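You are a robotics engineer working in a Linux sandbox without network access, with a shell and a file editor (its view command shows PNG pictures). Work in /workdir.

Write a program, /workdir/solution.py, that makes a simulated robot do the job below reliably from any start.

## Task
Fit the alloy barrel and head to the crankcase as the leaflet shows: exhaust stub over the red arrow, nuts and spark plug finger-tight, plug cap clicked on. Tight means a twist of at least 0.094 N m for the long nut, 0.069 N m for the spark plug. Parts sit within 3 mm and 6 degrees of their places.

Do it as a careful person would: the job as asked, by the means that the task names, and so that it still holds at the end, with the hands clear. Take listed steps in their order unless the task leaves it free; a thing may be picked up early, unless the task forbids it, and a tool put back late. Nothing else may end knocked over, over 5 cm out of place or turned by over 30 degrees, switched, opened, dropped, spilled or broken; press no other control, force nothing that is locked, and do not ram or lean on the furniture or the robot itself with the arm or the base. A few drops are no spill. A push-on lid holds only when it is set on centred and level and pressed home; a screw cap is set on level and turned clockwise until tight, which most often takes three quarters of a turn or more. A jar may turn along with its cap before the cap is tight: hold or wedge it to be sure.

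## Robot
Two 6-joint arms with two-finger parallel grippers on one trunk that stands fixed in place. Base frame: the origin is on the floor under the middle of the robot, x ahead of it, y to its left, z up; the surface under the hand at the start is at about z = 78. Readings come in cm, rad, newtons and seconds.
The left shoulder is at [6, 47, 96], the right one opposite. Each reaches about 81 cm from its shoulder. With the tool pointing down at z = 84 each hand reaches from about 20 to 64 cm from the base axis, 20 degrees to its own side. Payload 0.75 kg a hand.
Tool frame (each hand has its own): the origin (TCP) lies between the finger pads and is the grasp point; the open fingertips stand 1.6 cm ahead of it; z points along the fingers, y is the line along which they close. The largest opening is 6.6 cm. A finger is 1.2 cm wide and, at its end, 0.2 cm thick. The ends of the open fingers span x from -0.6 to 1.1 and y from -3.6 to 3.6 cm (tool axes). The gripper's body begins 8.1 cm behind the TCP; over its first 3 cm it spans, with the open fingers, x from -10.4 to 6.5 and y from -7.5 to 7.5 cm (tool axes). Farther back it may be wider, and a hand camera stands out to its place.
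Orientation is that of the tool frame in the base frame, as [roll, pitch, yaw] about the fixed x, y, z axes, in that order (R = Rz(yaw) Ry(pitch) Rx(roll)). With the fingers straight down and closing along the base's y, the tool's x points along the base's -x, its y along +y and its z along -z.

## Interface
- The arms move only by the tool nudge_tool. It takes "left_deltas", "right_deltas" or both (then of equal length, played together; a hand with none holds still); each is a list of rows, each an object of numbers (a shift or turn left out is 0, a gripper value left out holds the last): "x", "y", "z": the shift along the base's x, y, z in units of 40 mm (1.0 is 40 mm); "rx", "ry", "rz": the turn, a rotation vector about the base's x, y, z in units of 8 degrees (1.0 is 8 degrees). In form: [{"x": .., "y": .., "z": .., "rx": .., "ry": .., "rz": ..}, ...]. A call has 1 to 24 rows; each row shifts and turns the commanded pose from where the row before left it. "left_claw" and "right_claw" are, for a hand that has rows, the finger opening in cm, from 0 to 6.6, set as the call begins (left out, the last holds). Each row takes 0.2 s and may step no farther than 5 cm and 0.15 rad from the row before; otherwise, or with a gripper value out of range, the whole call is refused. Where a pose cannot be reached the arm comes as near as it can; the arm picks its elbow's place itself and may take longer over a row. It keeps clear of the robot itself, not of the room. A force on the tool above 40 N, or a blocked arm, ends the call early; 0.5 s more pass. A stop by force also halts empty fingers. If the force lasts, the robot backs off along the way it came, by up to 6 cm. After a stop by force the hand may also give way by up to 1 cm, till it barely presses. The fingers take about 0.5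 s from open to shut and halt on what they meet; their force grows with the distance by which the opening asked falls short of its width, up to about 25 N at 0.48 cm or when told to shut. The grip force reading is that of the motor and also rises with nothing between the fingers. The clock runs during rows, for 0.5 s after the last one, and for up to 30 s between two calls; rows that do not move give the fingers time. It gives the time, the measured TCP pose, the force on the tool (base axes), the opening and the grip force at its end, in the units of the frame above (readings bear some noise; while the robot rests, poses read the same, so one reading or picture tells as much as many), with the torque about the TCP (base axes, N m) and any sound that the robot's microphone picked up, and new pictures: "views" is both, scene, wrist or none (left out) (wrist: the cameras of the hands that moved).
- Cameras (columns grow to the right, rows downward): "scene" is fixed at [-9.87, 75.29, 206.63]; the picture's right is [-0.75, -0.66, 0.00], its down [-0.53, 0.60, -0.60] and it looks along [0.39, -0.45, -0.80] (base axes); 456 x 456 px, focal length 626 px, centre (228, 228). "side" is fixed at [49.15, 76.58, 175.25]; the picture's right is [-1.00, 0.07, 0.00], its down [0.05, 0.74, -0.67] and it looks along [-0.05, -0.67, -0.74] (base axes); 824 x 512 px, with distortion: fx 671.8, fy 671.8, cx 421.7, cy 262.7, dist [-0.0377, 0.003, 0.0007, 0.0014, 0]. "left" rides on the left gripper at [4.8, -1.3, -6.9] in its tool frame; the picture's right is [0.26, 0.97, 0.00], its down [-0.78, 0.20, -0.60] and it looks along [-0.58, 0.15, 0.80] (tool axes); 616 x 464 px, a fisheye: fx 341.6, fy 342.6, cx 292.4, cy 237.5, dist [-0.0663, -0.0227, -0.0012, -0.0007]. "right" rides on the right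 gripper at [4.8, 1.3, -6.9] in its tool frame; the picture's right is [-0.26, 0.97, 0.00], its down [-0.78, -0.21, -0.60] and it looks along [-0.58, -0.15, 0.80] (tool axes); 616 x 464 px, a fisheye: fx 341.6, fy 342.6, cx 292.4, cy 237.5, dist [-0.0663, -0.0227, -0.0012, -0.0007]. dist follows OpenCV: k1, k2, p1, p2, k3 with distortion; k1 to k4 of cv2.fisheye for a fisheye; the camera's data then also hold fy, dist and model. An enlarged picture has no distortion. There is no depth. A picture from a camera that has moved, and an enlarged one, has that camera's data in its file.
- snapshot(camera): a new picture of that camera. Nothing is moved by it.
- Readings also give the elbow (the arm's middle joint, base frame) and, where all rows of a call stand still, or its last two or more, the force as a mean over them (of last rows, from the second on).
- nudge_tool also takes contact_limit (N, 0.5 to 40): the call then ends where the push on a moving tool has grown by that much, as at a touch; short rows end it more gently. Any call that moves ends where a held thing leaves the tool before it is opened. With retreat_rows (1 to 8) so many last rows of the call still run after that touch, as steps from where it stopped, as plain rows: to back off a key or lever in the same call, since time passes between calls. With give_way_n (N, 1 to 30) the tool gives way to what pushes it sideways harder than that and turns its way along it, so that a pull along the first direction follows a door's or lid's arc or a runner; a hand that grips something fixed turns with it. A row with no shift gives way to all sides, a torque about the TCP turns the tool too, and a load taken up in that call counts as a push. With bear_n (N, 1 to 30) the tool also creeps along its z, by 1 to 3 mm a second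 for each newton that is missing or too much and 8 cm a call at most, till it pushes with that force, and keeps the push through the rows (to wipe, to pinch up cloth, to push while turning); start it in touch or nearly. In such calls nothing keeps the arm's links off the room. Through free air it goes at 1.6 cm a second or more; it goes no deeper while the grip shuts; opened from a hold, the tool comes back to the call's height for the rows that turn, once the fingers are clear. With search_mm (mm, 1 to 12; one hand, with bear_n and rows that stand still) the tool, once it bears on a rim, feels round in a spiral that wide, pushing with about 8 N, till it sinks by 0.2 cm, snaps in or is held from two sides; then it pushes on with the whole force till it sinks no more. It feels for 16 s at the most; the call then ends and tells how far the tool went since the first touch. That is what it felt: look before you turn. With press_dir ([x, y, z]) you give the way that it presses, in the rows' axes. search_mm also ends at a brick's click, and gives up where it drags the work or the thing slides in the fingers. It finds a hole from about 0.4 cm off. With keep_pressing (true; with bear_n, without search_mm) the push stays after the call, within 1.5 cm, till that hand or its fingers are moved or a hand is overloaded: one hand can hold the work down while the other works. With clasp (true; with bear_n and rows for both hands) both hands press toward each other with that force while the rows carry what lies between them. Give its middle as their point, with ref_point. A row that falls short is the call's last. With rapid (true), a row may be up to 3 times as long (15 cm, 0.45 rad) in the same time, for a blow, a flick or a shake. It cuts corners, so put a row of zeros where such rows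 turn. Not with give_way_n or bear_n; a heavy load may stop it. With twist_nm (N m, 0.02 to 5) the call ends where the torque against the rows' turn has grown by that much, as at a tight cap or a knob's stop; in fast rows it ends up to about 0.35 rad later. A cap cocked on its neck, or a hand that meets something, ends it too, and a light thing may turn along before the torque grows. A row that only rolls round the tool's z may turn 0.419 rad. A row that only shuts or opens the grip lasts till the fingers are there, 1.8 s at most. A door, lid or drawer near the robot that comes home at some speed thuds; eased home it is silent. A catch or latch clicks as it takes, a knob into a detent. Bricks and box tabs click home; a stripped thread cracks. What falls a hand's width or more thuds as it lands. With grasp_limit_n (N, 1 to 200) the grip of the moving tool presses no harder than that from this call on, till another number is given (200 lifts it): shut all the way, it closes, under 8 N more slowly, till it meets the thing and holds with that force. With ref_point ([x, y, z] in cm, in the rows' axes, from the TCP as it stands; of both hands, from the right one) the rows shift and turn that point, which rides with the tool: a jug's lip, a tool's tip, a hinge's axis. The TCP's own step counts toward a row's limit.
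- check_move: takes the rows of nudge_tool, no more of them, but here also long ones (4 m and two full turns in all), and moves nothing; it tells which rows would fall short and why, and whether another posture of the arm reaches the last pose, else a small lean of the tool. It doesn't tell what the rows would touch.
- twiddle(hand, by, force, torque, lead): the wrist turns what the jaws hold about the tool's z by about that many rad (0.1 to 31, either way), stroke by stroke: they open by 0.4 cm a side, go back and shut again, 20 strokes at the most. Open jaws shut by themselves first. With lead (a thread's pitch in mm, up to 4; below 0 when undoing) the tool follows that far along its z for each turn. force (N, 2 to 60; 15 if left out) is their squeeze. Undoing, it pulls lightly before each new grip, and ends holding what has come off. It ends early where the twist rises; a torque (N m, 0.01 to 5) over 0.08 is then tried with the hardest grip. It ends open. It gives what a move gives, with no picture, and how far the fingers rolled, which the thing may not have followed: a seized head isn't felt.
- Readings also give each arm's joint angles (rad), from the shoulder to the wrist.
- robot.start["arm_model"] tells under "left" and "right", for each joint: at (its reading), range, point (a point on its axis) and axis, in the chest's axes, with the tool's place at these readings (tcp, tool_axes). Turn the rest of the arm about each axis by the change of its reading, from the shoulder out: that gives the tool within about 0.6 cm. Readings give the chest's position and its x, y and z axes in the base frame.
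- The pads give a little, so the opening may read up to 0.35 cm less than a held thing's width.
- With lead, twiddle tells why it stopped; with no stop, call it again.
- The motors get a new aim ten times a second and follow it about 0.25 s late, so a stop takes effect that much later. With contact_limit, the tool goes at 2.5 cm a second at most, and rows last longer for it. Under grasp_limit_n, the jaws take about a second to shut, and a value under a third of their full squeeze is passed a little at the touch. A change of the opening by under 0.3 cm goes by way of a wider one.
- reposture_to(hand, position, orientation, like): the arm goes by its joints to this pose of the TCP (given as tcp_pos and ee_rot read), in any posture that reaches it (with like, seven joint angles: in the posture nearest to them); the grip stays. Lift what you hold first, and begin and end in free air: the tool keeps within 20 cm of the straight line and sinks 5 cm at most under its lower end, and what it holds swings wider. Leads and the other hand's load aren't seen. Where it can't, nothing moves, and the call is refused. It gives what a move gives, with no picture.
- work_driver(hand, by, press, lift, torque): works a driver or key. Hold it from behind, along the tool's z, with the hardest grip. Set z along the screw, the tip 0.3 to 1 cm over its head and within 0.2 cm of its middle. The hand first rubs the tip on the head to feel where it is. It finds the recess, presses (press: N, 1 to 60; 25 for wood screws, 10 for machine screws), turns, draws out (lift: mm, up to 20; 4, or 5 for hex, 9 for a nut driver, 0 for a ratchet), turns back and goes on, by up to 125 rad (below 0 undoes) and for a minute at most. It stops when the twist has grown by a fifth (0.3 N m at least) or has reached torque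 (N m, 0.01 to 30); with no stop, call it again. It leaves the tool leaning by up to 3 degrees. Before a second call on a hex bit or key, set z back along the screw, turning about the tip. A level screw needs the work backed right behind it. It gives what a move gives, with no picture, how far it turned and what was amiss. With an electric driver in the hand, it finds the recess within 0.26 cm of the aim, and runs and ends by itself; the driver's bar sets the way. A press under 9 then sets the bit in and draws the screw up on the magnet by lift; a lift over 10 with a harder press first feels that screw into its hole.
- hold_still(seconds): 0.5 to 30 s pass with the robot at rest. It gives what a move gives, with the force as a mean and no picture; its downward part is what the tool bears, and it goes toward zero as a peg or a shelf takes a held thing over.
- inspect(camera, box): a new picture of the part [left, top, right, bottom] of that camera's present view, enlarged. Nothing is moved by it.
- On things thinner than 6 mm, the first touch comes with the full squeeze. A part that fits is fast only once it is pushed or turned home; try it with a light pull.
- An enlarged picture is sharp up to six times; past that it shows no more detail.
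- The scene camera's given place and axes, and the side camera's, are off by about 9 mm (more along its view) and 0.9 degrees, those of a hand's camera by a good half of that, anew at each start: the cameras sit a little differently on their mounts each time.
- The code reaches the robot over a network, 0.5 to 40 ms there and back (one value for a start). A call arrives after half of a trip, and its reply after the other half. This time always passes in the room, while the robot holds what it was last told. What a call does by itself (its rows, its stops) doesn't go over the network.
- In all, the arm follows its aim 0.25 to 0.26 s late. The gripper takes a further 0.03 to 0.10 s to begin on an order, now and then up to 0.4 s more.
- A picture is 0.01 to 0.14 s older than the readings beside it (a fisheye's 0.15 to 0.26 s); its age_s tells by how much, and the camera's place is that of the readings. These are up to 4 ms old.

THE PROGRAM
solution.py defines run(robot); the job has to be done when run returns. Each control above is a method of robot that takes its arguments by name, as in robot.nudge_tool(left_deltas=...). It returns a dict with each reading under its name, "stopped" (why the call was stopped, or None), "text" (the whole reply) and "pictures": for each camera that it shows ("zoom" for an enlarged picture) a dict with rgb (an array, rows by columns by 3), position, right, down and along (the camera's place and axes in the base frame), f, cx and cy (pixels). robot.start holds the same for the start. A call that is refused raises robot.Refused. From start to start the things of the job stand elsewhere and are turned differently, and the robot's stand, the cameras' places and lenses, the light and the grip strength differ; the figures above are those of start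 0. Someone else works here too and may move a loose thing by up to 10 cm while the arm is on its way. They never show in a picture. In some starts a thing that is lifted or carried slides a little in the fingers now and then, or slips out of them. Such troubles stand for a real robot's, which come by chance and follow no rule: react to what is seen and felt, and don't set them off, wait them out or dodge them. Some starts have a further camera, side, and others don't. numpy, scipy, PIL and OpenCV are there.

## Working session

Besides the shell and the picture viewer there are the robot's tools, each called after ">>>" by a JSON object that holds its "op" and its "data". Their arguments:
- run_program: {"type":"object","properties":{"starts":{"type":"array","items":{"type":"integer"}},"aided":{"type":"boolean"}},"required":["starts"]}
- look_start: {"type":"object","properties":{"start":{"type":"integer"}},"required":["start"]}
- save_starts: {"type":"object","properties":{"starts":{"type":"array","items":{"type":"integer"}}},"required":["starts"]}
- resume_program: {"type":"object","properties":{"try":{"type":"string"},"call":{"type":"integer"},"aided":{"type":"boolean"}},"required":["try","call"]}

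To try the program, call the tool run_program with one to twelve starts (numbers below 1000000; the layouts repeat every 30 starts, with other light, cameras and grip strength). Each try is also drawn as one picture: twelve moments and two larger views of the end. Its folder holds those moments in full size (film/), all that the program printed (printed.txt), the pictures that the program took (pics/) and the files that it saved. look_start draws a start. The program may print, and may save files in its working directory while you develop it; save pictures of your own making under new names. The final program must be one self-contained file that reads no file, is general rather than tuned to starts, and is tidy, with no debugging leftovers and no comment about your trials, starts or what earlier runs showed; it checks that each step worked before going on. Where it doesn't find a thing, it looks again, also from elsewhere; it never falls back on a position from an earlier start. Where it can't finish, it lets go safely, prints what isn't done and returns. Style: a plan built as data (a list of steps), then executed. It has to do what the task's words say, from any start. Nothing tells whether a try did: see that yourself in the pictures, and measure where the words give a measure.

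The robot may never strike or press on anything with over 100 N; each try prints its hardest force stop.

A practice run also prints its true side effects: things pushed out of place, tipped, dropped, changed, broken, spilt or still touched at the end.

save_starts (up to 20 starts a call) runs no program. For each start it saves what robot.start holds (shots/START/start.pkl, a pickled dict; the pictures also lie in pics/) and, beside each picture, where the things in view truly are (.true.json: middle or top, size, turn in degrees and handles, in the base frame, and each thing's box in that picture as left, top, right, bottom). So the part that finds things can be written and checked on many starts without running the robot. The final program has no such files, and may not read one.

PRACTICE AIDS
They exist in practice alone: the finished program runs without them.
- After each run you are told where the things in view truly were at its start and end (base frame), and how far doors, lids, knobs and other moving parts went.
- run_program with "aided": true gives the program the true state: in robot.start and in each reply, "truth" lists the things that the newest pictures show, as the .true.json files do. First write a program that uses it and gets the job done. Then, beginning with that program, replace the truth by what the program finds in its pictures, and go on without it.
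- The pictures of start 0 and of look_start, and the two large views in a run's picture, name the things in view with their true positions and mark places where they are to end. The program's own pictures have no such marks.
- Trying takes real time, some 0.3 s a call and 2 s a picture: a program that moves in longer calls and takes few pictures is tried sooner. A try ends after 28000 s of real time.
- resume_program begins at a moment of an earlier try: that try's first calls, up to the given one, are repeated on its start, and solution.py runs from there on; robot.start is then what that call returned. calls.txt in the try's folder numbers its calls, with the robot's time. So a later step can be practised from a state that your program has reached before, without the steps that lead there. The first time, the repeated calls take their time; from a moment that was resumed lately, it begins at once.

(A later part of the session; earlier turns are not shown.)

```bash
cd /workdir && cat src/g_*.py src/h_*.py
```

```text
# ---------------------------------------------------------------- the scene, and ways through it

TRANSIT = 2.0           # room kept on the way from one place to another
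SAFE_HEIGHT = 102.0     # what the hand keeps above while the scene is unknown


class Thing:
    """A thing of the job. Its pose is None while unknown, and follows that of its carrier."""

    def __init__(self, kind, pose=None):
        self.kind = kind
        self.carrier = None     # what it is mounted on
        self.place = pose       # its pose on the carrier, or else in the base frame
        self.last = None        # where it was before it went missing
        self.seat = None        # the seat that it is meant for

    @property
    def pose(self):
        if self.carrier is None:
            return self.place
        return None if self.carrier.pose is None else self.carrier.pose @ self.place

    @pose.setter
    def pose(self, pose):
        self.place = pose if self.carrier is None else inv(self.carrier.pose) @ pose

    def rest_on(self, carrier):
        pose, self.carrier = self.pose, carrier
        self.pose = pose

    def middle(self):
        return apply(self.pose, self.kind.middle)

    def lose(self):
        if self.pose is not None:
            self.last, self.carrier, self.place = self.middle(), None, None


class Scene:
    """Where things are, and how an arm gets about between them."""

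    def __init__(self, arms):
        self.arms = arms
        self.board, self.engine = Thing(WORKPLACE), Thing(CRANKCASE)
        self.parts = [Thing(kind) for kind in PARTS]
        self.surveyed = False
        self.chance = np.random.default_rng(0)

    def standing(self, *but):
        """The known things that are in no hand, but for these."""
        skip = list(but) + [arm.held for arm in self.arms]
        return [thing for thing in [self.board, self.engine] + self.parts
                if thing.pose is not None and thing not in skip]

    def on_board(self, points):
        """Points in the board's frame."""
        return apply(inv(self.board.pose), points)

    def inside_board(self, point):
        """How far a point lies inside the board's rim; negative beside it."""
        return (BOARD_HALF - np.abs(self.on_board(point)[:2])).min()

    def level_at(self, point):
        return BOARD_TOP if self.inside_board(point) > 0 else TABLE

    def at_rest(self, kind, pose):
        """The exact pose of a thing that rests flat at about this pose; None if it leans."""
        middle, up = apply(pose, kind.middle), pose[:3, 2]
        for rest, level in itertools.product(kind.rests, (TABLE, BOARD_TOP, BOARD_TOP + RISER_HEIGHT)):
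            height = level + apply(rest, kind.middle)[2]
            if abs(middle[2] - height) < 0.3 and abs(tilt_of(pose) - tilt_of(rest)) * kind.radius < 0.15:
                yaw = math.atan2(up[0], -up[1]) if tilt_of(rest) > 1 else yaw_of(pose)
                return flat(*middle[:2], level, yaw) @ rest
        return None

    def clearance(self, arm, q, opening=None, load=None, things=None):
        """The least gap between the things and an arm with its load (points in the tool's frame)."""
        links = [arm.stand() @ pose for pose in link_poses(q + arm.errors[:6])]
        balls = hand_balls(round(arm.opening if opening is None else opening, 1), arm.outward)
        if load is not None:
            balls = np.r_[balls, at_height(load, 0)]
        forearm = np.linspace(links[2][:3, 3], links[3][:3, 3], 10)
        points = np.r_[apply(links[-1], balls[:, :3]), forearm]
        radii = np.r_[balls[:, 3], np.full(len(forearm), 4.0)]
        least = 2 * TRANSIT if self.surveyed else (points[:, 2] - radii).min() - SAFE_HEIGHT
        for thing in self.standing() if things is None else things:
            local = apply(inv(thing.pose), points)
            near = norm(local - thing.kind.middle, axis=1) - radii < thing.kind.size + least + 0.3
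            if near.any():
                least = min(least, (thing.kind.bulk.gap(local[near]) - radii[near]).min())
        return least

    def might_fit(self, arm, tools, openings, things):
        """A quick test of which tool poses leave the hand clear of the things."""
        balls = np.array([hand_balls(round(opening, 1), arm.outward)[:70] for opening in openings]).reshape(-1, 70, 4)
        points = (balls[..., :3] @ tools[:, :3, :3].transpose(0, 2, 1) + tools[:, None, :3, 3]).reshape(-1, 3)
        radii, hit = balls[..., 3].ravel(), np.zeros(len(points), bool)
        for thing in things:
            local = apply(inv(thing.pose), points)
            near = norm(local - thing.kind.middle, axis=1) - radii < thing.kind.size + 1
            hit[near] |= thing.kind.bulk.gap(local[near]) < radii[near]
        return ~hit.reshape(-1, 70).any(axis=1)

    def reach(self, arm, pose, rise, opening, things, load=None):
        """The joint angles for a pose that the tool can come straight down to from rise higher."""
        q, above = arm.solve(pose), arm.solve(shift(0, 0, rise) @ pose)
        if q is None or above is None or np.abs(q - above).max() > 1:
            return None
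        if self.clearance(arm, q, opening, None, things) < 0.0:
            return None
        path = arm.line(pose, shift(0, 0, rise) @ pose)
        free = path and all(self.clearance(arm, step, opening, load, things) > 0.15 for step in path)
        return q if free else None

    def home(self, arm):
        return arm.solve(arm.leaning([30, 34 * arm.outward, 113], 5 * DEG))

    def waypoints(self, arm, goal):
        """Postures by way of which an arm might get to a goal: raised, drawn in, swung aside, at random."""
        nodes = [arm.q, goal]
        for q in np.linspace(arm.q, goal, 4):
            nodes += [q + [0, -up, 0, 0, up, 0] for up in (0.07, 0.15, 0.27, 0.42, 0.6)]
            nodes += [q + [0, -up - 0.2, 0.35, 0, up - 0.15, 0] for up in (0.0, 0.2)]
            nodes.append(np.r_[q[0], self.home(arm)[1:5], q[5]])
            nodes += list(q + self.chance.normal([0, -0.25, 0, 0, 0.1, 0], 0.2, (4, 6)))
        for q, aside, up in itertools.product((arm.q, goal), (-0.1, 0.1), (0.04, 0.3)):
            nodes.append(q + [aside, -up, 0.05, 0, up - 0.05, 0])
        return np.r_[nodes[:2], np.clip(nodes[2:], LOWEST, HIGHEST)]

    def way(self, arm, goal, room):
        """A short way to a posture that soon gains this room, and keeps a load over the table; or None."""
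        load = apply(arm.grip, arm.held.kind.skin) if arm.held else None
        nodes = self.waypoints(arm, goal)
        places = np.array([arm.tool(q)[:3, 3] for q in nodes])
        levers = np.array([50, 50, 40, 20, 20, 10])
        ends = [(q, self.clearance(arm, q, load=load) - 0.15) for q in nodes[:2]]

        def needed(q):
            return min([room] + [gap + 0.025 * room ** 2 * norm((q - end) * levers) for end, gap in ends])

        @functools.lru_cache(None)
        def free(i, j):
            steps = np.linspace(nodes[i], nodes[j], int(norm((nodes[i] - nodes[j]) * levers) / 1.5) + 2)
            return all(self.clearance(arm, q, load=load) >= needed(q) for q in self.chance.permutation(steps))

        costs = norm(places - places[:, None], axis=2) + 4 * norm(nodes - nodes[:, None], axis=2) + 2
        if arm.held:
            costs[:, self.on_board(places)[:, 0] < -BOARD_HALF[0]] += 100
        while True:
            lengths, before = dijkstra(costs, indices=0, return_predecessors=True)
            if not np.isfinite(lengths[1]):
                return None
            way = [1]
            while way[0] != 0:
                way.insert(0, before[way[0]])
            blocked = next((edge for edge in zip(way, way[1:]) if not free(*edge)), None)
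            if blocked is None:
                return nodes[way[1:]]
            costs[blocked] = costs[blocked[::-1]] = np.inf

    def route(self, arm, goal):
        for room in (TRANSIT, 0.7 * TRANSIT, 0.4 * TRANSIT, 0.15 * TRANSIT):
            way = self.way(arm, goal, room)
            if way is not None:
                return way
        raise Setback(f"the {arm.side} arm finds no free way")

    def park(self, arm):
        if np.abs(arm.q - self.home(arm)).max() > 0.2:
            arm.follow(self.route(arm, self.home(arm)))

    def go(self, arm, goal):
        """Takes an arm to a posture, once the other one is out of the way."""
        if goal is None:
            raise Setback(f"the {arm.side} arm cannot reach far enough")
        for other in self.arms:
            if other is not arm:
                self.park(other)
        arm.follow(self.route(arm, goal), 12.0 if arm.held else 16.0)
# ---------------------------------------------------------------- recognising things in a picture

GOOD_FIT = 0.75         # the share of a shape's edges that a picture has to bear out
PLAIN_WOOD = np.array([0.1, 0.22, 4.9])
COLOURS = {             # ranges of red over green, green over blue and brightness, against the wood's
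    "wood": ((-0.06, 0.06), (-0.09, 0.09), (-0.7, 0.5)),
    "brass": ((-0.08, 0.16), (0.12, 1.2), (-1.3, 1)),
    "copper": ((0.1, 0.45), (-0.04, 0.35), (-1, 1)),
    "red": ((0.42, 2), (-0.4, 0.1), (-2.5, 1)),
    "green": ((-1, -0.3), (-0.1, 0.25), (-1, 1)),
    "blue": ((-0.8, -0.25), (-0.75, -0.36), (-1.5, 1)),
    "metal": ((-0.24, -0.06), (-0.38, -0.13), (-1.2, 1)),
}


def tints(view):
    """For each pixel, the logarithms of red over green, green over blue, and green."""
    red, green, blue = np.log(cv2.GaussianBlur(view.rgb.astype(np.float32), (0, 0), 1.2) + 8).T
    return np.array([red - green, green - blue, green]).T


def wood_tint(view):
    """The tint that a camera gives to the board."""
    seen, tint = tints(view)[::3, ::3].reshape(-1, 3), PLAIN_WOOD
    for width in (0.11, 0.08, 0.05):
        near = (norm((seen - tint) * [1, 1, 0.12], axis=1) < width) & (seen[:, :2].sum(axis=1) > 0.14)
        if near.sum() > 300:
            tint = np.median(seen[near], axis=0)
    return tint


def coloured(view, wood, colour):
    low, high = np.transpose(COLOURS[colour]) + wood
    return cv2.inRange(tints(view), low, high) > 0


def covered(view, solids):
    """The pixels on which these convex solids (lists of corners) lie."""
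    mask, back = np.zeros(view.rgb.shape[:2], np.uint8), inv(view.pose)
    for corners in solids:
        pairs = (corners[:, None] + corners).reshape(-1, 3) / 2
        ahead = pairs[apply(back, pairs)[:, 2] > 1]
        if len(ahead) > 2:
            cv2.fillConvexPoly(mask, cv2.convexHull(view.project(ahead).astype(np.int32)), 1)
    return mask > 0


def level_grid(low, high, step, z):
    x, y = np.meshgrid(np.arange(low[0], high[0], step), np.arange(low[1], high[1], step), indexing="ij")
    return np.dstack([x, y, np.full_like(x, z)])


def from_above(view, mask, grid):
    """A mask of the picture, laid on a level grid of points."""
    return cv2.remap(mask.astype(np.float32), view.project(grid).astype(np.float32), None, cv2.INTER_LINEAR)


def find_board(views, woods):
    """The board's pose: the rectangle of its size that holds most wood, then fitted by its edges."""
    grid = level_grid((10, -80), (90, 80), 0.5, BOARD_TOP)
    wood = np.max([from_above(view, coloured(view, tint, "wood"), grid)
                   for view, tint in zip(views, woods)], axis=0)
    fits = []
    for yaw in np.arange(-8, 9, 2) * DEG:
        corners = apply(flat(40, 75, 0, yaw), at_height(rectangle(*2 * BOARD_HALF), 0))
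        stencil = cv2.fillConvexPoly(np.zeros((81, 151), np.float32), corners[:, 1::-1].round().astype(int), 1)
        filled = cv2.filter2D(wood, -1, stencil / stencil.sum(), borderType=cv2.BORDER_CONSTANT)
        best = grid[filled > filled.max() - 0.003].mean(axis=0)
        fits.append((filled.max(), flat(*best, yaw)))
    filled, pose = max(fits, key=lambda fit: fit[0])
    for reach in (1.6, 0.5):
        pose = fit_shape(views, WORKPLACE.shape, pose, doubt(pose, 1, 0.01, 2, 0.005), reach).pose
    return pose if filled > 0.4 else None


def blobs(view, mask, kind):
    """Points, at about a resting thing's height, where a mask has a patch as large as that thing."""
    step, width = (0.2, 0.5) if kind.radius < 2 else (0.5, 0.45 * kind.radius)
    height = BOARD_TOP + (1.0 if kind is CRANKCASE else 0.6 * kind.height)
    middle = view.on_level(view.size / 2, height)[0]
    grid = level_grid(middle - 36, middle + 36, step, height)
    share = cv2.GaussianBlur(from_above(view, mask, grid), (0, 0), width / step)
    span = int(1.5 * min(kind.size, 6) / step) | 1
    peaks = (share > 0.2) & (share == cv2.dilate(share, np.ones((span, span))))
    points = []
    for point in grid[peaks][np.argsort(-share[peaks])]:
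        if all(norm(point - other) > 0.8 * kind.size for other in points):
            points.append(point)
    return points


def resting_doubt(kind, pose, slop, settled=True):
    """How well a pose is known when a thing lies flat, or may lean on something."""
    return doubt(pose, 0.5 + slop, (0.5 if settled else 8) + 1.2 * slop, 15 if kind.period or tilt_of(pose) > 0.3 else 0.1,
                 (0.08 if settled else 0.6) + 0.5 * slop, kind.middle)


def merit(fit):
    return fit.share - 3 / (fit.count + 10)


def guesses(kind, leaning):
    """Poses, about its foot point, in which a thing might rest flat or lean on something."""
    small = kind.radius < 2
    rests = kind.rests
    if leaning and small:
        rests = [shift(0, 0, kind.middle[2] * abs(math.cos(tilt)) + 0.6 * math.sin(tilt)) @ turn(EX * tilt)
                 @ shift(-kind.middle) for tilt in np.array([25, 50, 72, 108]) * DEG]
    elif leaning:
        rests = [turn([*axis, 0]) for tilt in (7, 20) for axis in ring(tilt * DEG, 8 if tilt > 10 else 4)]
    for rest in rests:
        period = kind.period if tilt_of(rest) < 0.01 or not small else 2 * np.pi
        for yaw in np.arange(0, period or 0.1, (15 if small or leaning else 10) * DEG):
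            yield turn(EZ * yaw) @ rest


def recognise(view, kind, point, levels, slop, screens, leaning=False):
    """The best fit of a kind of thing near the line of sight to a point; slop (cm) is how far off
    the camera's pose may put it."""
    pixel, tried = view.project(point), []
    for level, guess in itertools.product(levels, guesses(kind, leaning)):
        anchor = apply(guess, EZ * PLATE_TOP if kind is CRANKCASE else kind.middle)
        pose = shift(view.on_level(pixel, level + anchor[2])[0] - anchor) @ guess
        tried.append(slide_onto(view, kind.shape, pose, 0.6 * kind.size, 0.05 + 0.035 * kind.size,
                                True, screens))
    fits = []
    for pose, _ in sorted(tried, key=lambda entry: -entry[1])[:6]:
        prior, fit = resting_doubt(kind, pose, slop, not leaning), Fit(pose)
        for reach in (0.2 + 0.06 * kind.size, 0.1 + 0.02 * kind.size):
            fit = fit_shape([view], kind.shape, fit.pose, prior, reach, screens, pose)
        fits.append(fit)
    return max(fits, key=merit)


def refit(view, kind, poses, prior, reach, screens, level=True):
    """The best fit from some likely poses, each as it is and slid by up to reach cm onto edges."""
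    fits = []
    for pose in poses:
        slid, _ = slide_onto(view, kind.shape, pose, reach, 0.04 + 0.01 * kind.size + 0.03 * reach, level, screens)
        for start in [slid] + [pose] * int(apart(pose, slid)[0] > 0.1):
            fit = Fit(start)
            for width in (0.15 + 0.015 * kind.size * min(reach, 2), 0.1):
                fit = fit_shape([view], kind.shape, fit.pose, prior, width, screens, start)
            fits.append(fit)
        if max(map(merit, fits)) > 0.85:
            break
    return max(fits, key=merit)
```

```bash
cd /workdir && cat src/i_*.py src/k_*.py
```

```text
# ---------------------------------------------------------------- looking

SWEEP = 17.0            # radius of the patch of table that one picture searches
LIKELY = np.array([50.0, 0, BOARD_TOP])     # the middle of where the arms can work


class Sight:
    """Finds things with the hands' cameras, and measures where they are."""

    def __init__(self, scene):
        self.scene = scene
        self.calibration = Calibration(scene.arms)
        self.woods = {}                                 # arm -> the board's tint in its camera
        self.postures = {arm: [arm.q] for arm in scene.arms}    # those calibrated so far

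    def screens(self, eye, point, radius, *but):
        """The shapes and poses of what may stand between an eye and a ball round a point."""
        placed = [(thing.kind, thing.pose) for thing in self.scene.standing(self.scene.board, *but)]
        placed += [(arm.held.kind, arm.tool() @ arm.grip) for arm in self.scene.arms
                   if arm.held and arm.held not in but]
        sight = np.linspace(eye, point, 25)
        screens = [(kind.shape, pose) for kind, pose in placed
                   if norm(sight - apply(pose, kind.middle), axis=1).min() < kind.size + radius]
        if self.scene.board.pose is not None:
            screens.append((WORKPLACE.shape, shift(0, 0, -0.3) @ self.scene.board.pose))
        return screens

    def viewpoints(self, arm, point, near, far, count=12, roll=1.0):
        """Some free postures from which an arm's camera looks down on a point, past the fingers."""
        gaze, found = unit([-0.34, 0.12 * arm.outward, 0.94]), []
        for *angles, distance in self.scene.chance.uniform([-0.4, -roll, -0.5, near],
                                                           [1.2, roll, 0.5, far], (2500, 4)):
            pose = arm.leaning(point, *angles)
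            if pose[2, :3] @ gaze < -0.66:
                q = arm.solve(pose @ shift(-arm.eye()[:3, 3] - gaze * distance))
                if q is not None and abs(q[3]) < 1.2 and q[4] > 0.5 and self.scene.clearance(arm, q) > 3:
                    found.append(q)
                    if len(found) == count:
                        break
        return found

    def in_view(self, arm, q, points, *but):
        """Which of the points a posture would show in one picture."""
        tool, middle = arm.tool(q), points.mean(axis=0)
        eye = (tool @ arm.eye())[:3, 3]
        shown = norm(np.cross(points - middle, unit(middle - eye)), axis=1) < SWEEP
        for shape, pose in self.screens(eye, middle, SWEEP, *but) + [(fingers(arm.opening), tool)]:
            shown &= ~shape.hides(apply(inv(pose), points), apply(inv(pose), eye), grow=0.2)
        return shown

    def face(self, arm, points, near, far, *but):
        """Takes a camera to where it sees most of these points; tells which they are."""
        postures = self.viewpoints(arm, points.mean(axis=0), near, far)
        if not postures:
            return np.zeros(len(points), bool)
        self.scene.go(arm, max(postures, key=lambda q: self.in_view(arm, q, points, *but).mean()
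                               - 0.04 * norm(q - arm.q)))
        return self.in_view(arm, arm.q, points, *but)

    def nearest_arm(self, point):
        return min(self.scene.arms, key=lambda arm: norm(point - arm.shoulder) + 4 * arm.outward)

    # -- finding

    def ground(self):
        """Points all over where things may be."""
        if self.scene.board.pose is None:
            return level_grid((30, -45), (72, 45), 3, BOARD_TOP).reshape(-1, 3)
        points = level_grid((-17, -69), (23, 47), 3, 0.3).reshape(-1, 3)
        return apply(self.scene.board.pose, points[WORKPLACE.shape.gap(points + EZ * 2) > 0.4])

    def search(self, wanted, arm=None, slop=0.0, rounds=3):
        """Looks the table over, from where they were last and from new sides, till all are found."""
        for turn_number in range(rounds):
            unseen = self.ground()
            for _ in range(16):
                missing = [thing for thing in wanted if thing.pose is None]
                if not missing or len(unseen) == 0:
                    break
                focus = LIKELY - 40 * EY if missing[0].last is None else missing[0].last
                patches = norm(unseen - unseen[:, None], axis=2) < SWEEP - 2
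                patch = np.flatnonzero(patches[np.argmax(patches @ np.exp(-norm(unseen - focus, axis=1) / 30))])
                looker = arm or self.nearest_arm(unseen[patch].mean(axis=0))
                shown = self.face(looker, unseen[patch], 34, 46)
                view = looker.look(unseen[patch].mean(axis=0), SWEEP + 2) if shown.any() else None
                if view:
                    self.identify(looker, view, missing, slop, turn_number > 0)
                unseen = np.delete(unseen, patch[shown] if shown.mean() > 0.2 else patch, axis=0)
        for thing in wanted:
            if thing.pose is None:
                raise Setback(f"the {thing.kind.name} is nowhere to be seen")

    def unexplained(self, arm, view, colour):
        """The pixels of a colour that lie on the free part of the table and on no known thing."""
        wood, board = self.woods[arm], self.scene.board.pose
        mask = coloured(view, wood, colour)
        known = view.screens + [(thing.kind.shape, thing.pose)
                                for thing in self.scene.standing(self.scene.board)]
        solids = [apply(pose, solid) for shape, pose in known for solid in shape.solids]
        if board is not None:
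            solids += [apply(board, solid) for solid in FIXTURES.solids if solid[:, 2].max() > 2]
            mask &= covered(view, [apply(board, at_height(rectangle(21.5, 60, centre=(2.5, -11)), 0))])
            if colour == "metal":
                mask &= (covered(view, [apply(board, at_height(rectangle(*BOARD_HALF - 0.7), 0))])
                         | (tints(view)[..., 2] > wood[2] - 0.25))
        return mask & (cv2.dilate(covered(view, solids).astype(np.uint8), np.ones((13, 13))) == 0)

    def identify(self, arm, view, missing, slop, thorough):
        """Looks closer at each patch of a picture that might be one of the missing things."""
        for kind in sorted({thing.kind for thing in missing}, key=lambda kind: -kind.size):
            for point in blobs(view, self.unexplained(arm, view, kind.colour), kind)[:6]:
                thing = next((thing for thing in missing if thing.kind is kind and thing.pose is None), None)
                known = [other.middle() for other in self.scene.standing() if other.kind is kind]
                if thing and all(norm(np.cross(point - middle, unit(point - view.pose[:3, 3]))) > 1.2
                                 for middle in known):
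                    thing.pose = self.examine(arm, kind, point, slop, thorough)

    def examine(self, arm, kind, point, slop, thorough):
        """The pose of a thing of this kind near a point, or None if a close look shows none."""
        view = arm.look(point + EZ * 6 * (kind is CRANKCASE), 1.2 * kind.size + 1)
        if view is None:
            return None
        screens = self.screens(view.pose[:3, 3], point, kind.size)
        inside = np.inf if self.scene.board.pose is None else self.scene.inside_board(point)
        levels = [BOARD_TOP] * int(inside > -kind.size) + [TABLE] * int(inside < 2.5 - kind.foot)
        fit = recognise(view, kind, point, levels, slop, screens)
        if merit(fit) < 0.85 and (abs(inside) < kind.size + 1 or thorough):
            fit = max(fit, recognise(view, kind, point, levels, slop, screens, leaning=True),
                      key=lambda other: merit(other) + 0.06 * (other is fit))
        rival = {BARREL: HEAD, HEAD: BARREL}.get(kind)
        if rival and merit(recognise(view, rival, point, levels, slop, screens)) > merit(fit):
            return None
        return fit.pose if self.convinces(arm, view, kind, fit) else None

    def convinces(self, arm, view, kind, fit):
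        """Whether most of a fitted thing is in view, lies on edges and has its colour."""
        whole = len(kind.shape.outline(apply(inv(fit.pose), view.pose[:3, 3]))[0])
        patch = covered(view, [apply(fit.pose, solid) for solid in kind.shape.solids])
        return (merit(fit) > GOOD_FIT - 0.05 and fit.count > 0.5 * whole
                and coloured(view, self.woods[arm], kind.colour)[patch].mean() > 0.15)

    def find_arrow(self, arm):
        """Turns the crankcase's pose, which looks alike after half a turn, so that -y is the arrow's side."""
        engine = self.scene.engine
        for side in (-1, 1) * 3:
            patch = apply(engine.pose, at_height(ring(0.3, 8, (0, 5.35 * side)), PLATE_TOP + 0.25))
            view = arm.look(patch, 3) if self.face(arm, patch, 28, 42).all() else None
            for colour, arrow_side in (("red", side), ("blue", -side)) if view else ():
                if from_above(view, coloured(view, self.woods[arm], colour), patch[None]).mean() > 0.7:
                    engine.pose = engine.pose @ turn(EZ * np.pi * (arrow_side > 0))
                    return
        raise Setback("the red arrow is not to be seen")

    # -- measuring

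    def refit(self, arm, thing, poses, prior, reach, level=True):
        """Takes a picture of where a thing should be; gives it, and the fit if that is good."""
        kind = thing.kind
        view = arm.look(apply(poses[0], kind.skin), reach + 0.3)
        if view is None:
            return None, None
        screens = self.screens(view.pose[:3, 3], apply(poses[0], kind.middle), kind.size, thing)
        fit = refit(view, kind, poses, prior, reach, screens, level)
        return view, fit if merit(fit) > GOOD_FIT - 0.15 else None

    def relocate(self, arm, thing, poses, settled, reach):
        """Finds a standing thing anew near one of some poses; tells whether it could."""
        _, fit = self.refit(arm, thing, poses, resting_doubt(thing.kind, poses[0], 0, settled), reach)
        if fit:
            rest = self.scene.at_rest(thing.kind, fit.pose)
            thing.pose = fit.pose if rest is None else rest
        return fit is not None

    def measure(self, arm, thing, reach=1.0):
        """Tells whether a thing is still about in its place, and notes where exactly."""
        twists = [0, 10, -10, 25, -25] if thing.kind.period or tilt_of(thing.pose) > 0.3 else [0]
        return self.relocate(arm, thing, [spun(thing.pose, twist * DEG, thing.middle()) for twist in twists],
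                             self.scene.at_rest(thing.kind, thing.pose) is not None, reach)

    def measure_grip(self, arm):
        """Finds how a thing sits in the fingers; tells whether it could."""
        pinch = shift(0.2, 0, TIP - 0.2)
        poses = [arm.tool() @ pinch @ turn(EY * pitch * DEG) @ inv(pinch) @ arm.grip
                 for pitch in (0, 10, -10, 22, -22, 38, -38)]
        prior = doubt(LYING @ arm.grip, 0.4, 5, 8, 0.15, apply(inv(arm.grip), pinch[:3, 3]))
        _, fit = self.refit(arm, arm.held, poses, prior, 0.8, level=False)
        if fit:
            arm.grip = inv(arm.tool()) @ fit.pose
        return fit is not None

    # -- calibrating

    def sight_fingers(self, arm):
        """Learns how the camera sits on the hand from how it sees the fingers."""
        for opening in (2.0, 6.0):
            arm.jaws(opening)
            view, shape, fits = arm.look(apply(arm.tool(), [0.4, 0, 1]), 4.5), fingers(arm.opening), []
            view.pose, view.screens = arm.eye(), []
            for depth in (-1, -0.5, 0, 0.5, 1):
                pose, _ = slide_onto(view, shape, shift(depth * view.pose[:3, 2]), 1.6, 0.06)
                fit = fit_shape([view], shape, pose, doubt(pose, 0.5, 0.6), 0.2)
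                fits.append(fit_shape([view], shape, fit.pose, doubt(pose, 0.5, 0.6), 0.06))
            if max(map(merit, fits)) < 0.68:
                return False
            self.calibration.note(arm, view, max(fits, key=merit))
            self.calibration.solve()
        return True

    def sight_mark(self, arm, thing):
        """Sees a thing from a posture as unlike the earlier ones as can be, and learns from that."""
        done, calibration = self.postures[arm], self.calibration
        postures = self.viewpoints(arm, apply(thing.pose, 0.6 * thing.kind.middle), 26, 45, 40, roll=2.9)
        if not postures:
            return
        self.scene.go(arm, max(postures, key=lambda q: norm((q - done) * [3, 3, 3, 1.5, 1.5, 1], axis=1).min()))
        reach = 5.0 if len(done) < 5 or not calibration.has_seen(arm, thing) else 1.5
        poses = [thing.pose @ pose_of(self.scene.chance.normal(0, [0.4] * 3 + [2 * DEG] * 3) * min(k, 1))
                 for k in range(6)]
        view, fit = self.refit(arm, thing, poses, doubt(thing.pose, 2, 5), reach, level=False)
        if fit and merit(fit) > GOOD_FIT - 0.03 and fit.count > 80:
            done.append(arm.q)
            calibration.note(arm, view, fit, thing)
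            calibration.solve()

    def overview(self, arm):
        """A wide picture of an arm's half of the table."""
        middle = LIKELY + [-3, 13 * arm.outward - 4, 0]
        self.face(arm, middle + at_height(ring(12, 12), 0), 44, 52)
        view = arm.look(middle, 32)
        if view is None:
            raise Setback("the table is out of view")
        self.woods[arm] = wood_tint(view)
        return view

    def calibrate(self):
        """Learns the errors of both arms' readings, and finds the board."""
        scene = self.scene
        gaskets = [thing for thing in scene.parts if thing.kind in (BASE_GASKET, HEAD_GASKET)]
        right, left = scene.arms
        for arm, marks, shared in ((left, gaskets, []), (right, [scene.engine], gaskets[:1])):
            arm.jaws(FULL_OPENING)
            self.identify(arm, self.overview(arm), [mark for mark in marks if mark.pose is None], 3.0, False)
            self.search(marks, arm, slop=3.0)
            fingers_seen = self.sight_fingers(arm)
            for number in range(24):
                count = len(self.postures[arm])
                if count > 10 and fingers_seen:
                    break
                choice = marks + shared * (count > 5)
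                self.sight_mark(arm, choice[number % len(choice)])
                fingers_seen = fingers_seen or self.sight_fingers(arm)
            else:
                raise Setback(f"the {arm.side} arm's errors could not be learnt")
        views = [self.overview(arm) for arm in scene.arms]
        scene.board.pose = find_board(views, [self.woods[arm] for arm in scene.arms])
        if scene.board.pose is None:
            raise Setback("the parts board is not to be seen")
# ---------------------------------------------------------------- fitting the parts

# A part's place: the kind of thing that it goes on and its pose there; how far above that the two
# first meet, and at what height in the part; how far above it the fingers let go.
Seat = collections.namedtuple("Seat", "kind base pose entry mouth release")

# A way to turn a part: the fingertips' height over its seat and its width there, the twist (N m) that
# ends it, the angle of a stroke, and the most strokes that it is given.
Twirl = collections.namedtuple("Twirl", "height width twist stroke strokes")


class Job:
    def __init__(self, robot):
        self.robot = robot
        self.right, self.left = Arm(robot, "right"), Arm(robot, "left")
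        self.scene = Scene([self.right, self.left])
        self.sight = Sight(self.scene)
        self.hands = Hands(self.scene, self.sight)

    def calibrate(self):
        for arm in self.scene.arms:
            arm.follow([np.r_[arm.q[0], self.scene.home(arm)[1:5], arm.q[5]]])
        self.sight.calibrate()

    def survey(self):
        self.sight.search(self.scene.parts)
        self.scene.surveyed = True

    def draw_near(self):
        self.hands.draw_near()
        self.right.jaws(FULL_OPENING)
        self.sight.calibration.marks.clear()
        self.sight.find_arrow(self.right)
        for _ in range(5):
            self.sight.sight_mark(self.right, self.scene.engine)

    def base_of(self, seat):
        return next(thing for thing in [self.scene.engine] + self.scene.parts if thing.kind is seat.base)

    def part_for(self, seat):
        """The part meant for a seat; of several alike, the nearest that is still free."""
        parts = [thing for thing in self.scene.parts if thing.kind is seat.kind]
        if not any(thing.seat is seat for thing in parts):
            min((thing for thing in parts if thing.seat is None), key=lambda thing: np.inf if thing.pose is None
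                else norm(thing.middle() - self.right.shoulder)).seat = seat
        return next(thing for thing in parts if thing.seat is seat)

    def way_in(self, seat, grip, pinch):
        """Of the turns at which a part fits its seat, the one that suits a grip best; None if none does."""
        scene, ways = self.scene, []
        place = self.base_of(seat).pose @ seat.pose
        for yaw in np.arange(0, 6.2, seat.kind.period if seat.kind.radius > 2 else np.pi / 6):
            tool = place @ flat(0, 0, seat.release + 0.2, yaw) @ inv(grip)
            q = scene.reach(self.right, tool, seat.entry - seat.release + CLEAR, pinch.width + 0.6,
                            scene.standing(self.part_for(seat)))
            if q is not None and pinch.use == TO_MOUNT:
                ways.append((strain(q), yaw))
        return turn(EZ * min(ways)[1]) if ways else None

    def gap(self, seat, pose=None):
        """How far above its seat a part is, if it is started on it; else None."""
        pose = self.part_for(seat).pose if pose is None else pose
        if pose is None or self.base_of(seat).pose is None:
            return None
        local = inv(self.base_of(seat).pose @ seat.pose) @ pose
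        twist = wrap(yaw_of(local), seat.kind.period) if seat.kind.radius > 2 else 0
        on = norm(local[:2, 3]) < 0.45 and tilt_of(local) < 12 * DEG and abs(twist) < 6 * DEG
        return local[2, 3] if on and -0.6 < local[2, 3] < seat.entry - 0.25 else None

    def look_at_seat(self, seat):
        """Looks for a part on or over its seat, from other sides if need be."""
        arm, part, base = self.right, self.part_for(seat), self.base_of(seat)
        place = base.pose @ seat.pose
        yaws = (0, 20, 40) if seat.kind.period == 60 * DEG else (0,)
        poses = [place @ flat(0, 0, z, yaw * DEG)
                 for z in np.linspace(0, seat.entry, int(seat.entry / 1.2) + 2) for yaw in yaws]
        for attempt in range(3):
            if attempt:
                self.sight.face(arm, apply(place, seat.kind.skin), 20, 30, part)
            _, fit = self.sight.refit(arm, part, poses, doubt(place, 0.3, 4, 10, 0.6), 0.5)
            if fit:
                part.pose = fit.pose
                part.rest_on(base)
                return
        part.lose()

    def locate(self, base):
        """Measures anew where the thing under the right hand is."""
        _, fit = self.sight.refit(self.right, base, [base.pose], doubt(base.pose, 0.2, 0.3), 0.5)
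        if fit:
            base.pose = fit.pose

    def insert(self, seat):
        """Lines the part in the right hand up with its seat, and lowers it till it is on."""
        arm, base = self.right, self.base_of(seat)
        way = self.way_in(seat, arm.grip, arm.pinch)

        def aim(lift):
            return base.pose @ seat.pose @ shift(0, 0, lift) @ way @ inv(arm.grip)

        self.scene.go(arm, arm.solve(aim(seat.entry + CLEAR), 0.05))
        for _ in range(4):
            self.hands.check_grip(arm)
            self.locate(base)
            arm.poise(aim(seat.entry + 0.4), 0.05, apply(arm.grip, EZ * seat.mouth), 16)
            if arm.sink(aim(max(seat.entry - 1.0, seat.release))[2, 3]) < min(0.5, seat.entry - seat.release - 0.2):
                return arm.sink(aim(seat.release)[2, 3], 12.0)
            arm.straight(aim(seat.entry + 1.5))
        raise Setback(f"the {seat.kind.name} does not go on")

    def start_on(self, seat):
        """Gets a part onto its seat, where the fingers still hold it, unless it is there already."""
        part = self.part_for(seat)
        if part.pose is None and part.last is not None and norm((part.last - self.scene.engine.middle())[:2]) < 8:
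            self.look_at_seat(seat)
        if self.right.held is part or self.gap(seat) is None:
            self.hands.fetch(part, lambda grip, pinch: self.way_in(seat, grip, pinch) is not None)
            self.insert(seat)

    def confirm(self, seat, within=0.3):
        """Lets go of a part, and makes sure that it sits on its seat."""
        if self.right.held:
            self.hands.release(self.right)
        self.look_at_seat(seat)
        gap = self.gap(seat)
        if gap is None or gap > within:
            raise Setback(f"the {seat.kind.name} is not on its seat")

    def slide_on(self, seat):
        self.start_on(seat)
        self.confirm(seat, seat.entry if seat.release else 0.3)

    def wind(self, seat, twirl):
        """Turns a part clockwise, stroke by stroke, till it twice resists with a twist; tells whether it did."""
        arm, opening, stops = self.right, twirl.width + 1.0, 0
        rise = seat.kind.height - twirl.height + CLEAR

        def grasp(lift, tool):
            place = self.base_of(seat).pose @ seat.pose @ shift(0, 0, twirl.height + lift)
            return frame(place[:3, 3], -place[:3, 2], tool[:3, 0]) @ shift(-PAD)

        if arm.held:
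            self.hands.let_go(arm, opening)
            arm.straight(grasp(0, arm.tool()))
        else:
            arm.jaws(opening)
            self.scene.go(arm, arm.solve(grasp(rise, arm.leaning(self.scene.engine.middle(), 0, -FLAT)), 0.05))
            self.locate(self.base_of(seat))
            arm.poise(grasp(rise - CLEAR + 1, arm.tool()), 0.15, PAD)
            arm.sink(grasp(0, arm.tool())[2, 3])
        for _ in range(twirl.strokes):
            arm.roll(-twirl.stroke / 2 - arm.q[5], 0.36, 0.25)
            arm.settle(grasp(0, arm.tool()), 0.1, PAD, 4)
            arm.jaws(0)
            if arm.opening < 0.5:
                raise Setback(f"the fingers do not find the {seat.kind.name} on its thread")
            end = arm.q[5] + twirl.stroke
            while stops < 2 and end - arm.q[5] > 0.6:
                start = arm.q[5]
                stopped = arm.roll(end - start, 0.1 if stops else twirl.stroke / 15.5, twirl.twist)
                stops = stopped * (1 + stops * (arm.q[5] - start < 0.6))
            arm.jaws(opening)
            if stops == 2:
                break
        arm.lift(rise, 5.0)
        return stops == 2

    def screw_on(self, seat, twirl):
        self.start_on(seat)
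        self.wind(seat, twirl)
        self.confirm(seat)

    def tighten(self, seat, twirl):
        if not self.wind(seat, twirl):
            raise Setback(f"the {seat.kind.name} does not come tight")


FLAT = np.pi / 3
NUT_SEATS = [Seat(NUT, CRANKCASE, shift(*stud, 19.0), 1.1, 0, 0.5) for stud in STUDS[[0, 2, 1, 3]]]
PLUG_SEAT = Seat(PLUG, HEAD, shift(0, 0, 0.6), 1.2, 0, 0.3)
PLAN = [
    ("learn the errors of the arms", Job.calibrate),
    ("find the parts", Job.survey),
    ("draw the crankcase within reach", Job.draw_near),
    ("fit the base gasket", Job.slide_on, Seat(BASE_GASKET, CRANKCASE, shift(0, 0, 10.8), 9.3, 0, 5.8)),
    ("fit the barrel", Job.slide_on, Seat(BARREL, CRANKCASE, shift(0, 0, 9.7), 9.2, 1.2, 0)),
    ("fit the head gasket", Job.slide_on, Seat(HEAD_GASKET, CRANKCASE, shift(0, 0, 17.7), 2.4, 0, 0.8)),
    ("fit the head", Job.slide_on, Seat(HEAD, CRANKCASE, shift(0, 0, 17.8), 2.3, 0, 0)),
    *[("run a long nut down", Job.screw_on, seat, Twirl(2.3, 1.4, 0.1, 5 * FLAT, 7)) for seat in NUT_SEATS],
    *[("tighten a long nut", Job.tighten, seat, Twirl(2.3, 1.4, twist, 2 * FLAT, 5))
      for twist in (0.09, 0.22) for seat in NUT_SEATS],
    ("screw the spark plug in", Job.screw_on, PLUG_SEAT, Twirl(3.5, 1.0, 0.1, 5 * FLAT, 7)),
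    ("tighten the spark plug", Job.tighten, PLUG_SEAT, Twirl(2.2, 1.6, 0.18, 2 * FLAT, 5)),
    ("click the plug cap on", Job.slide_on, Seat(CAP, PLUG, shift(0, 0, 3.2), 3.2, 0, 0)),
]
```

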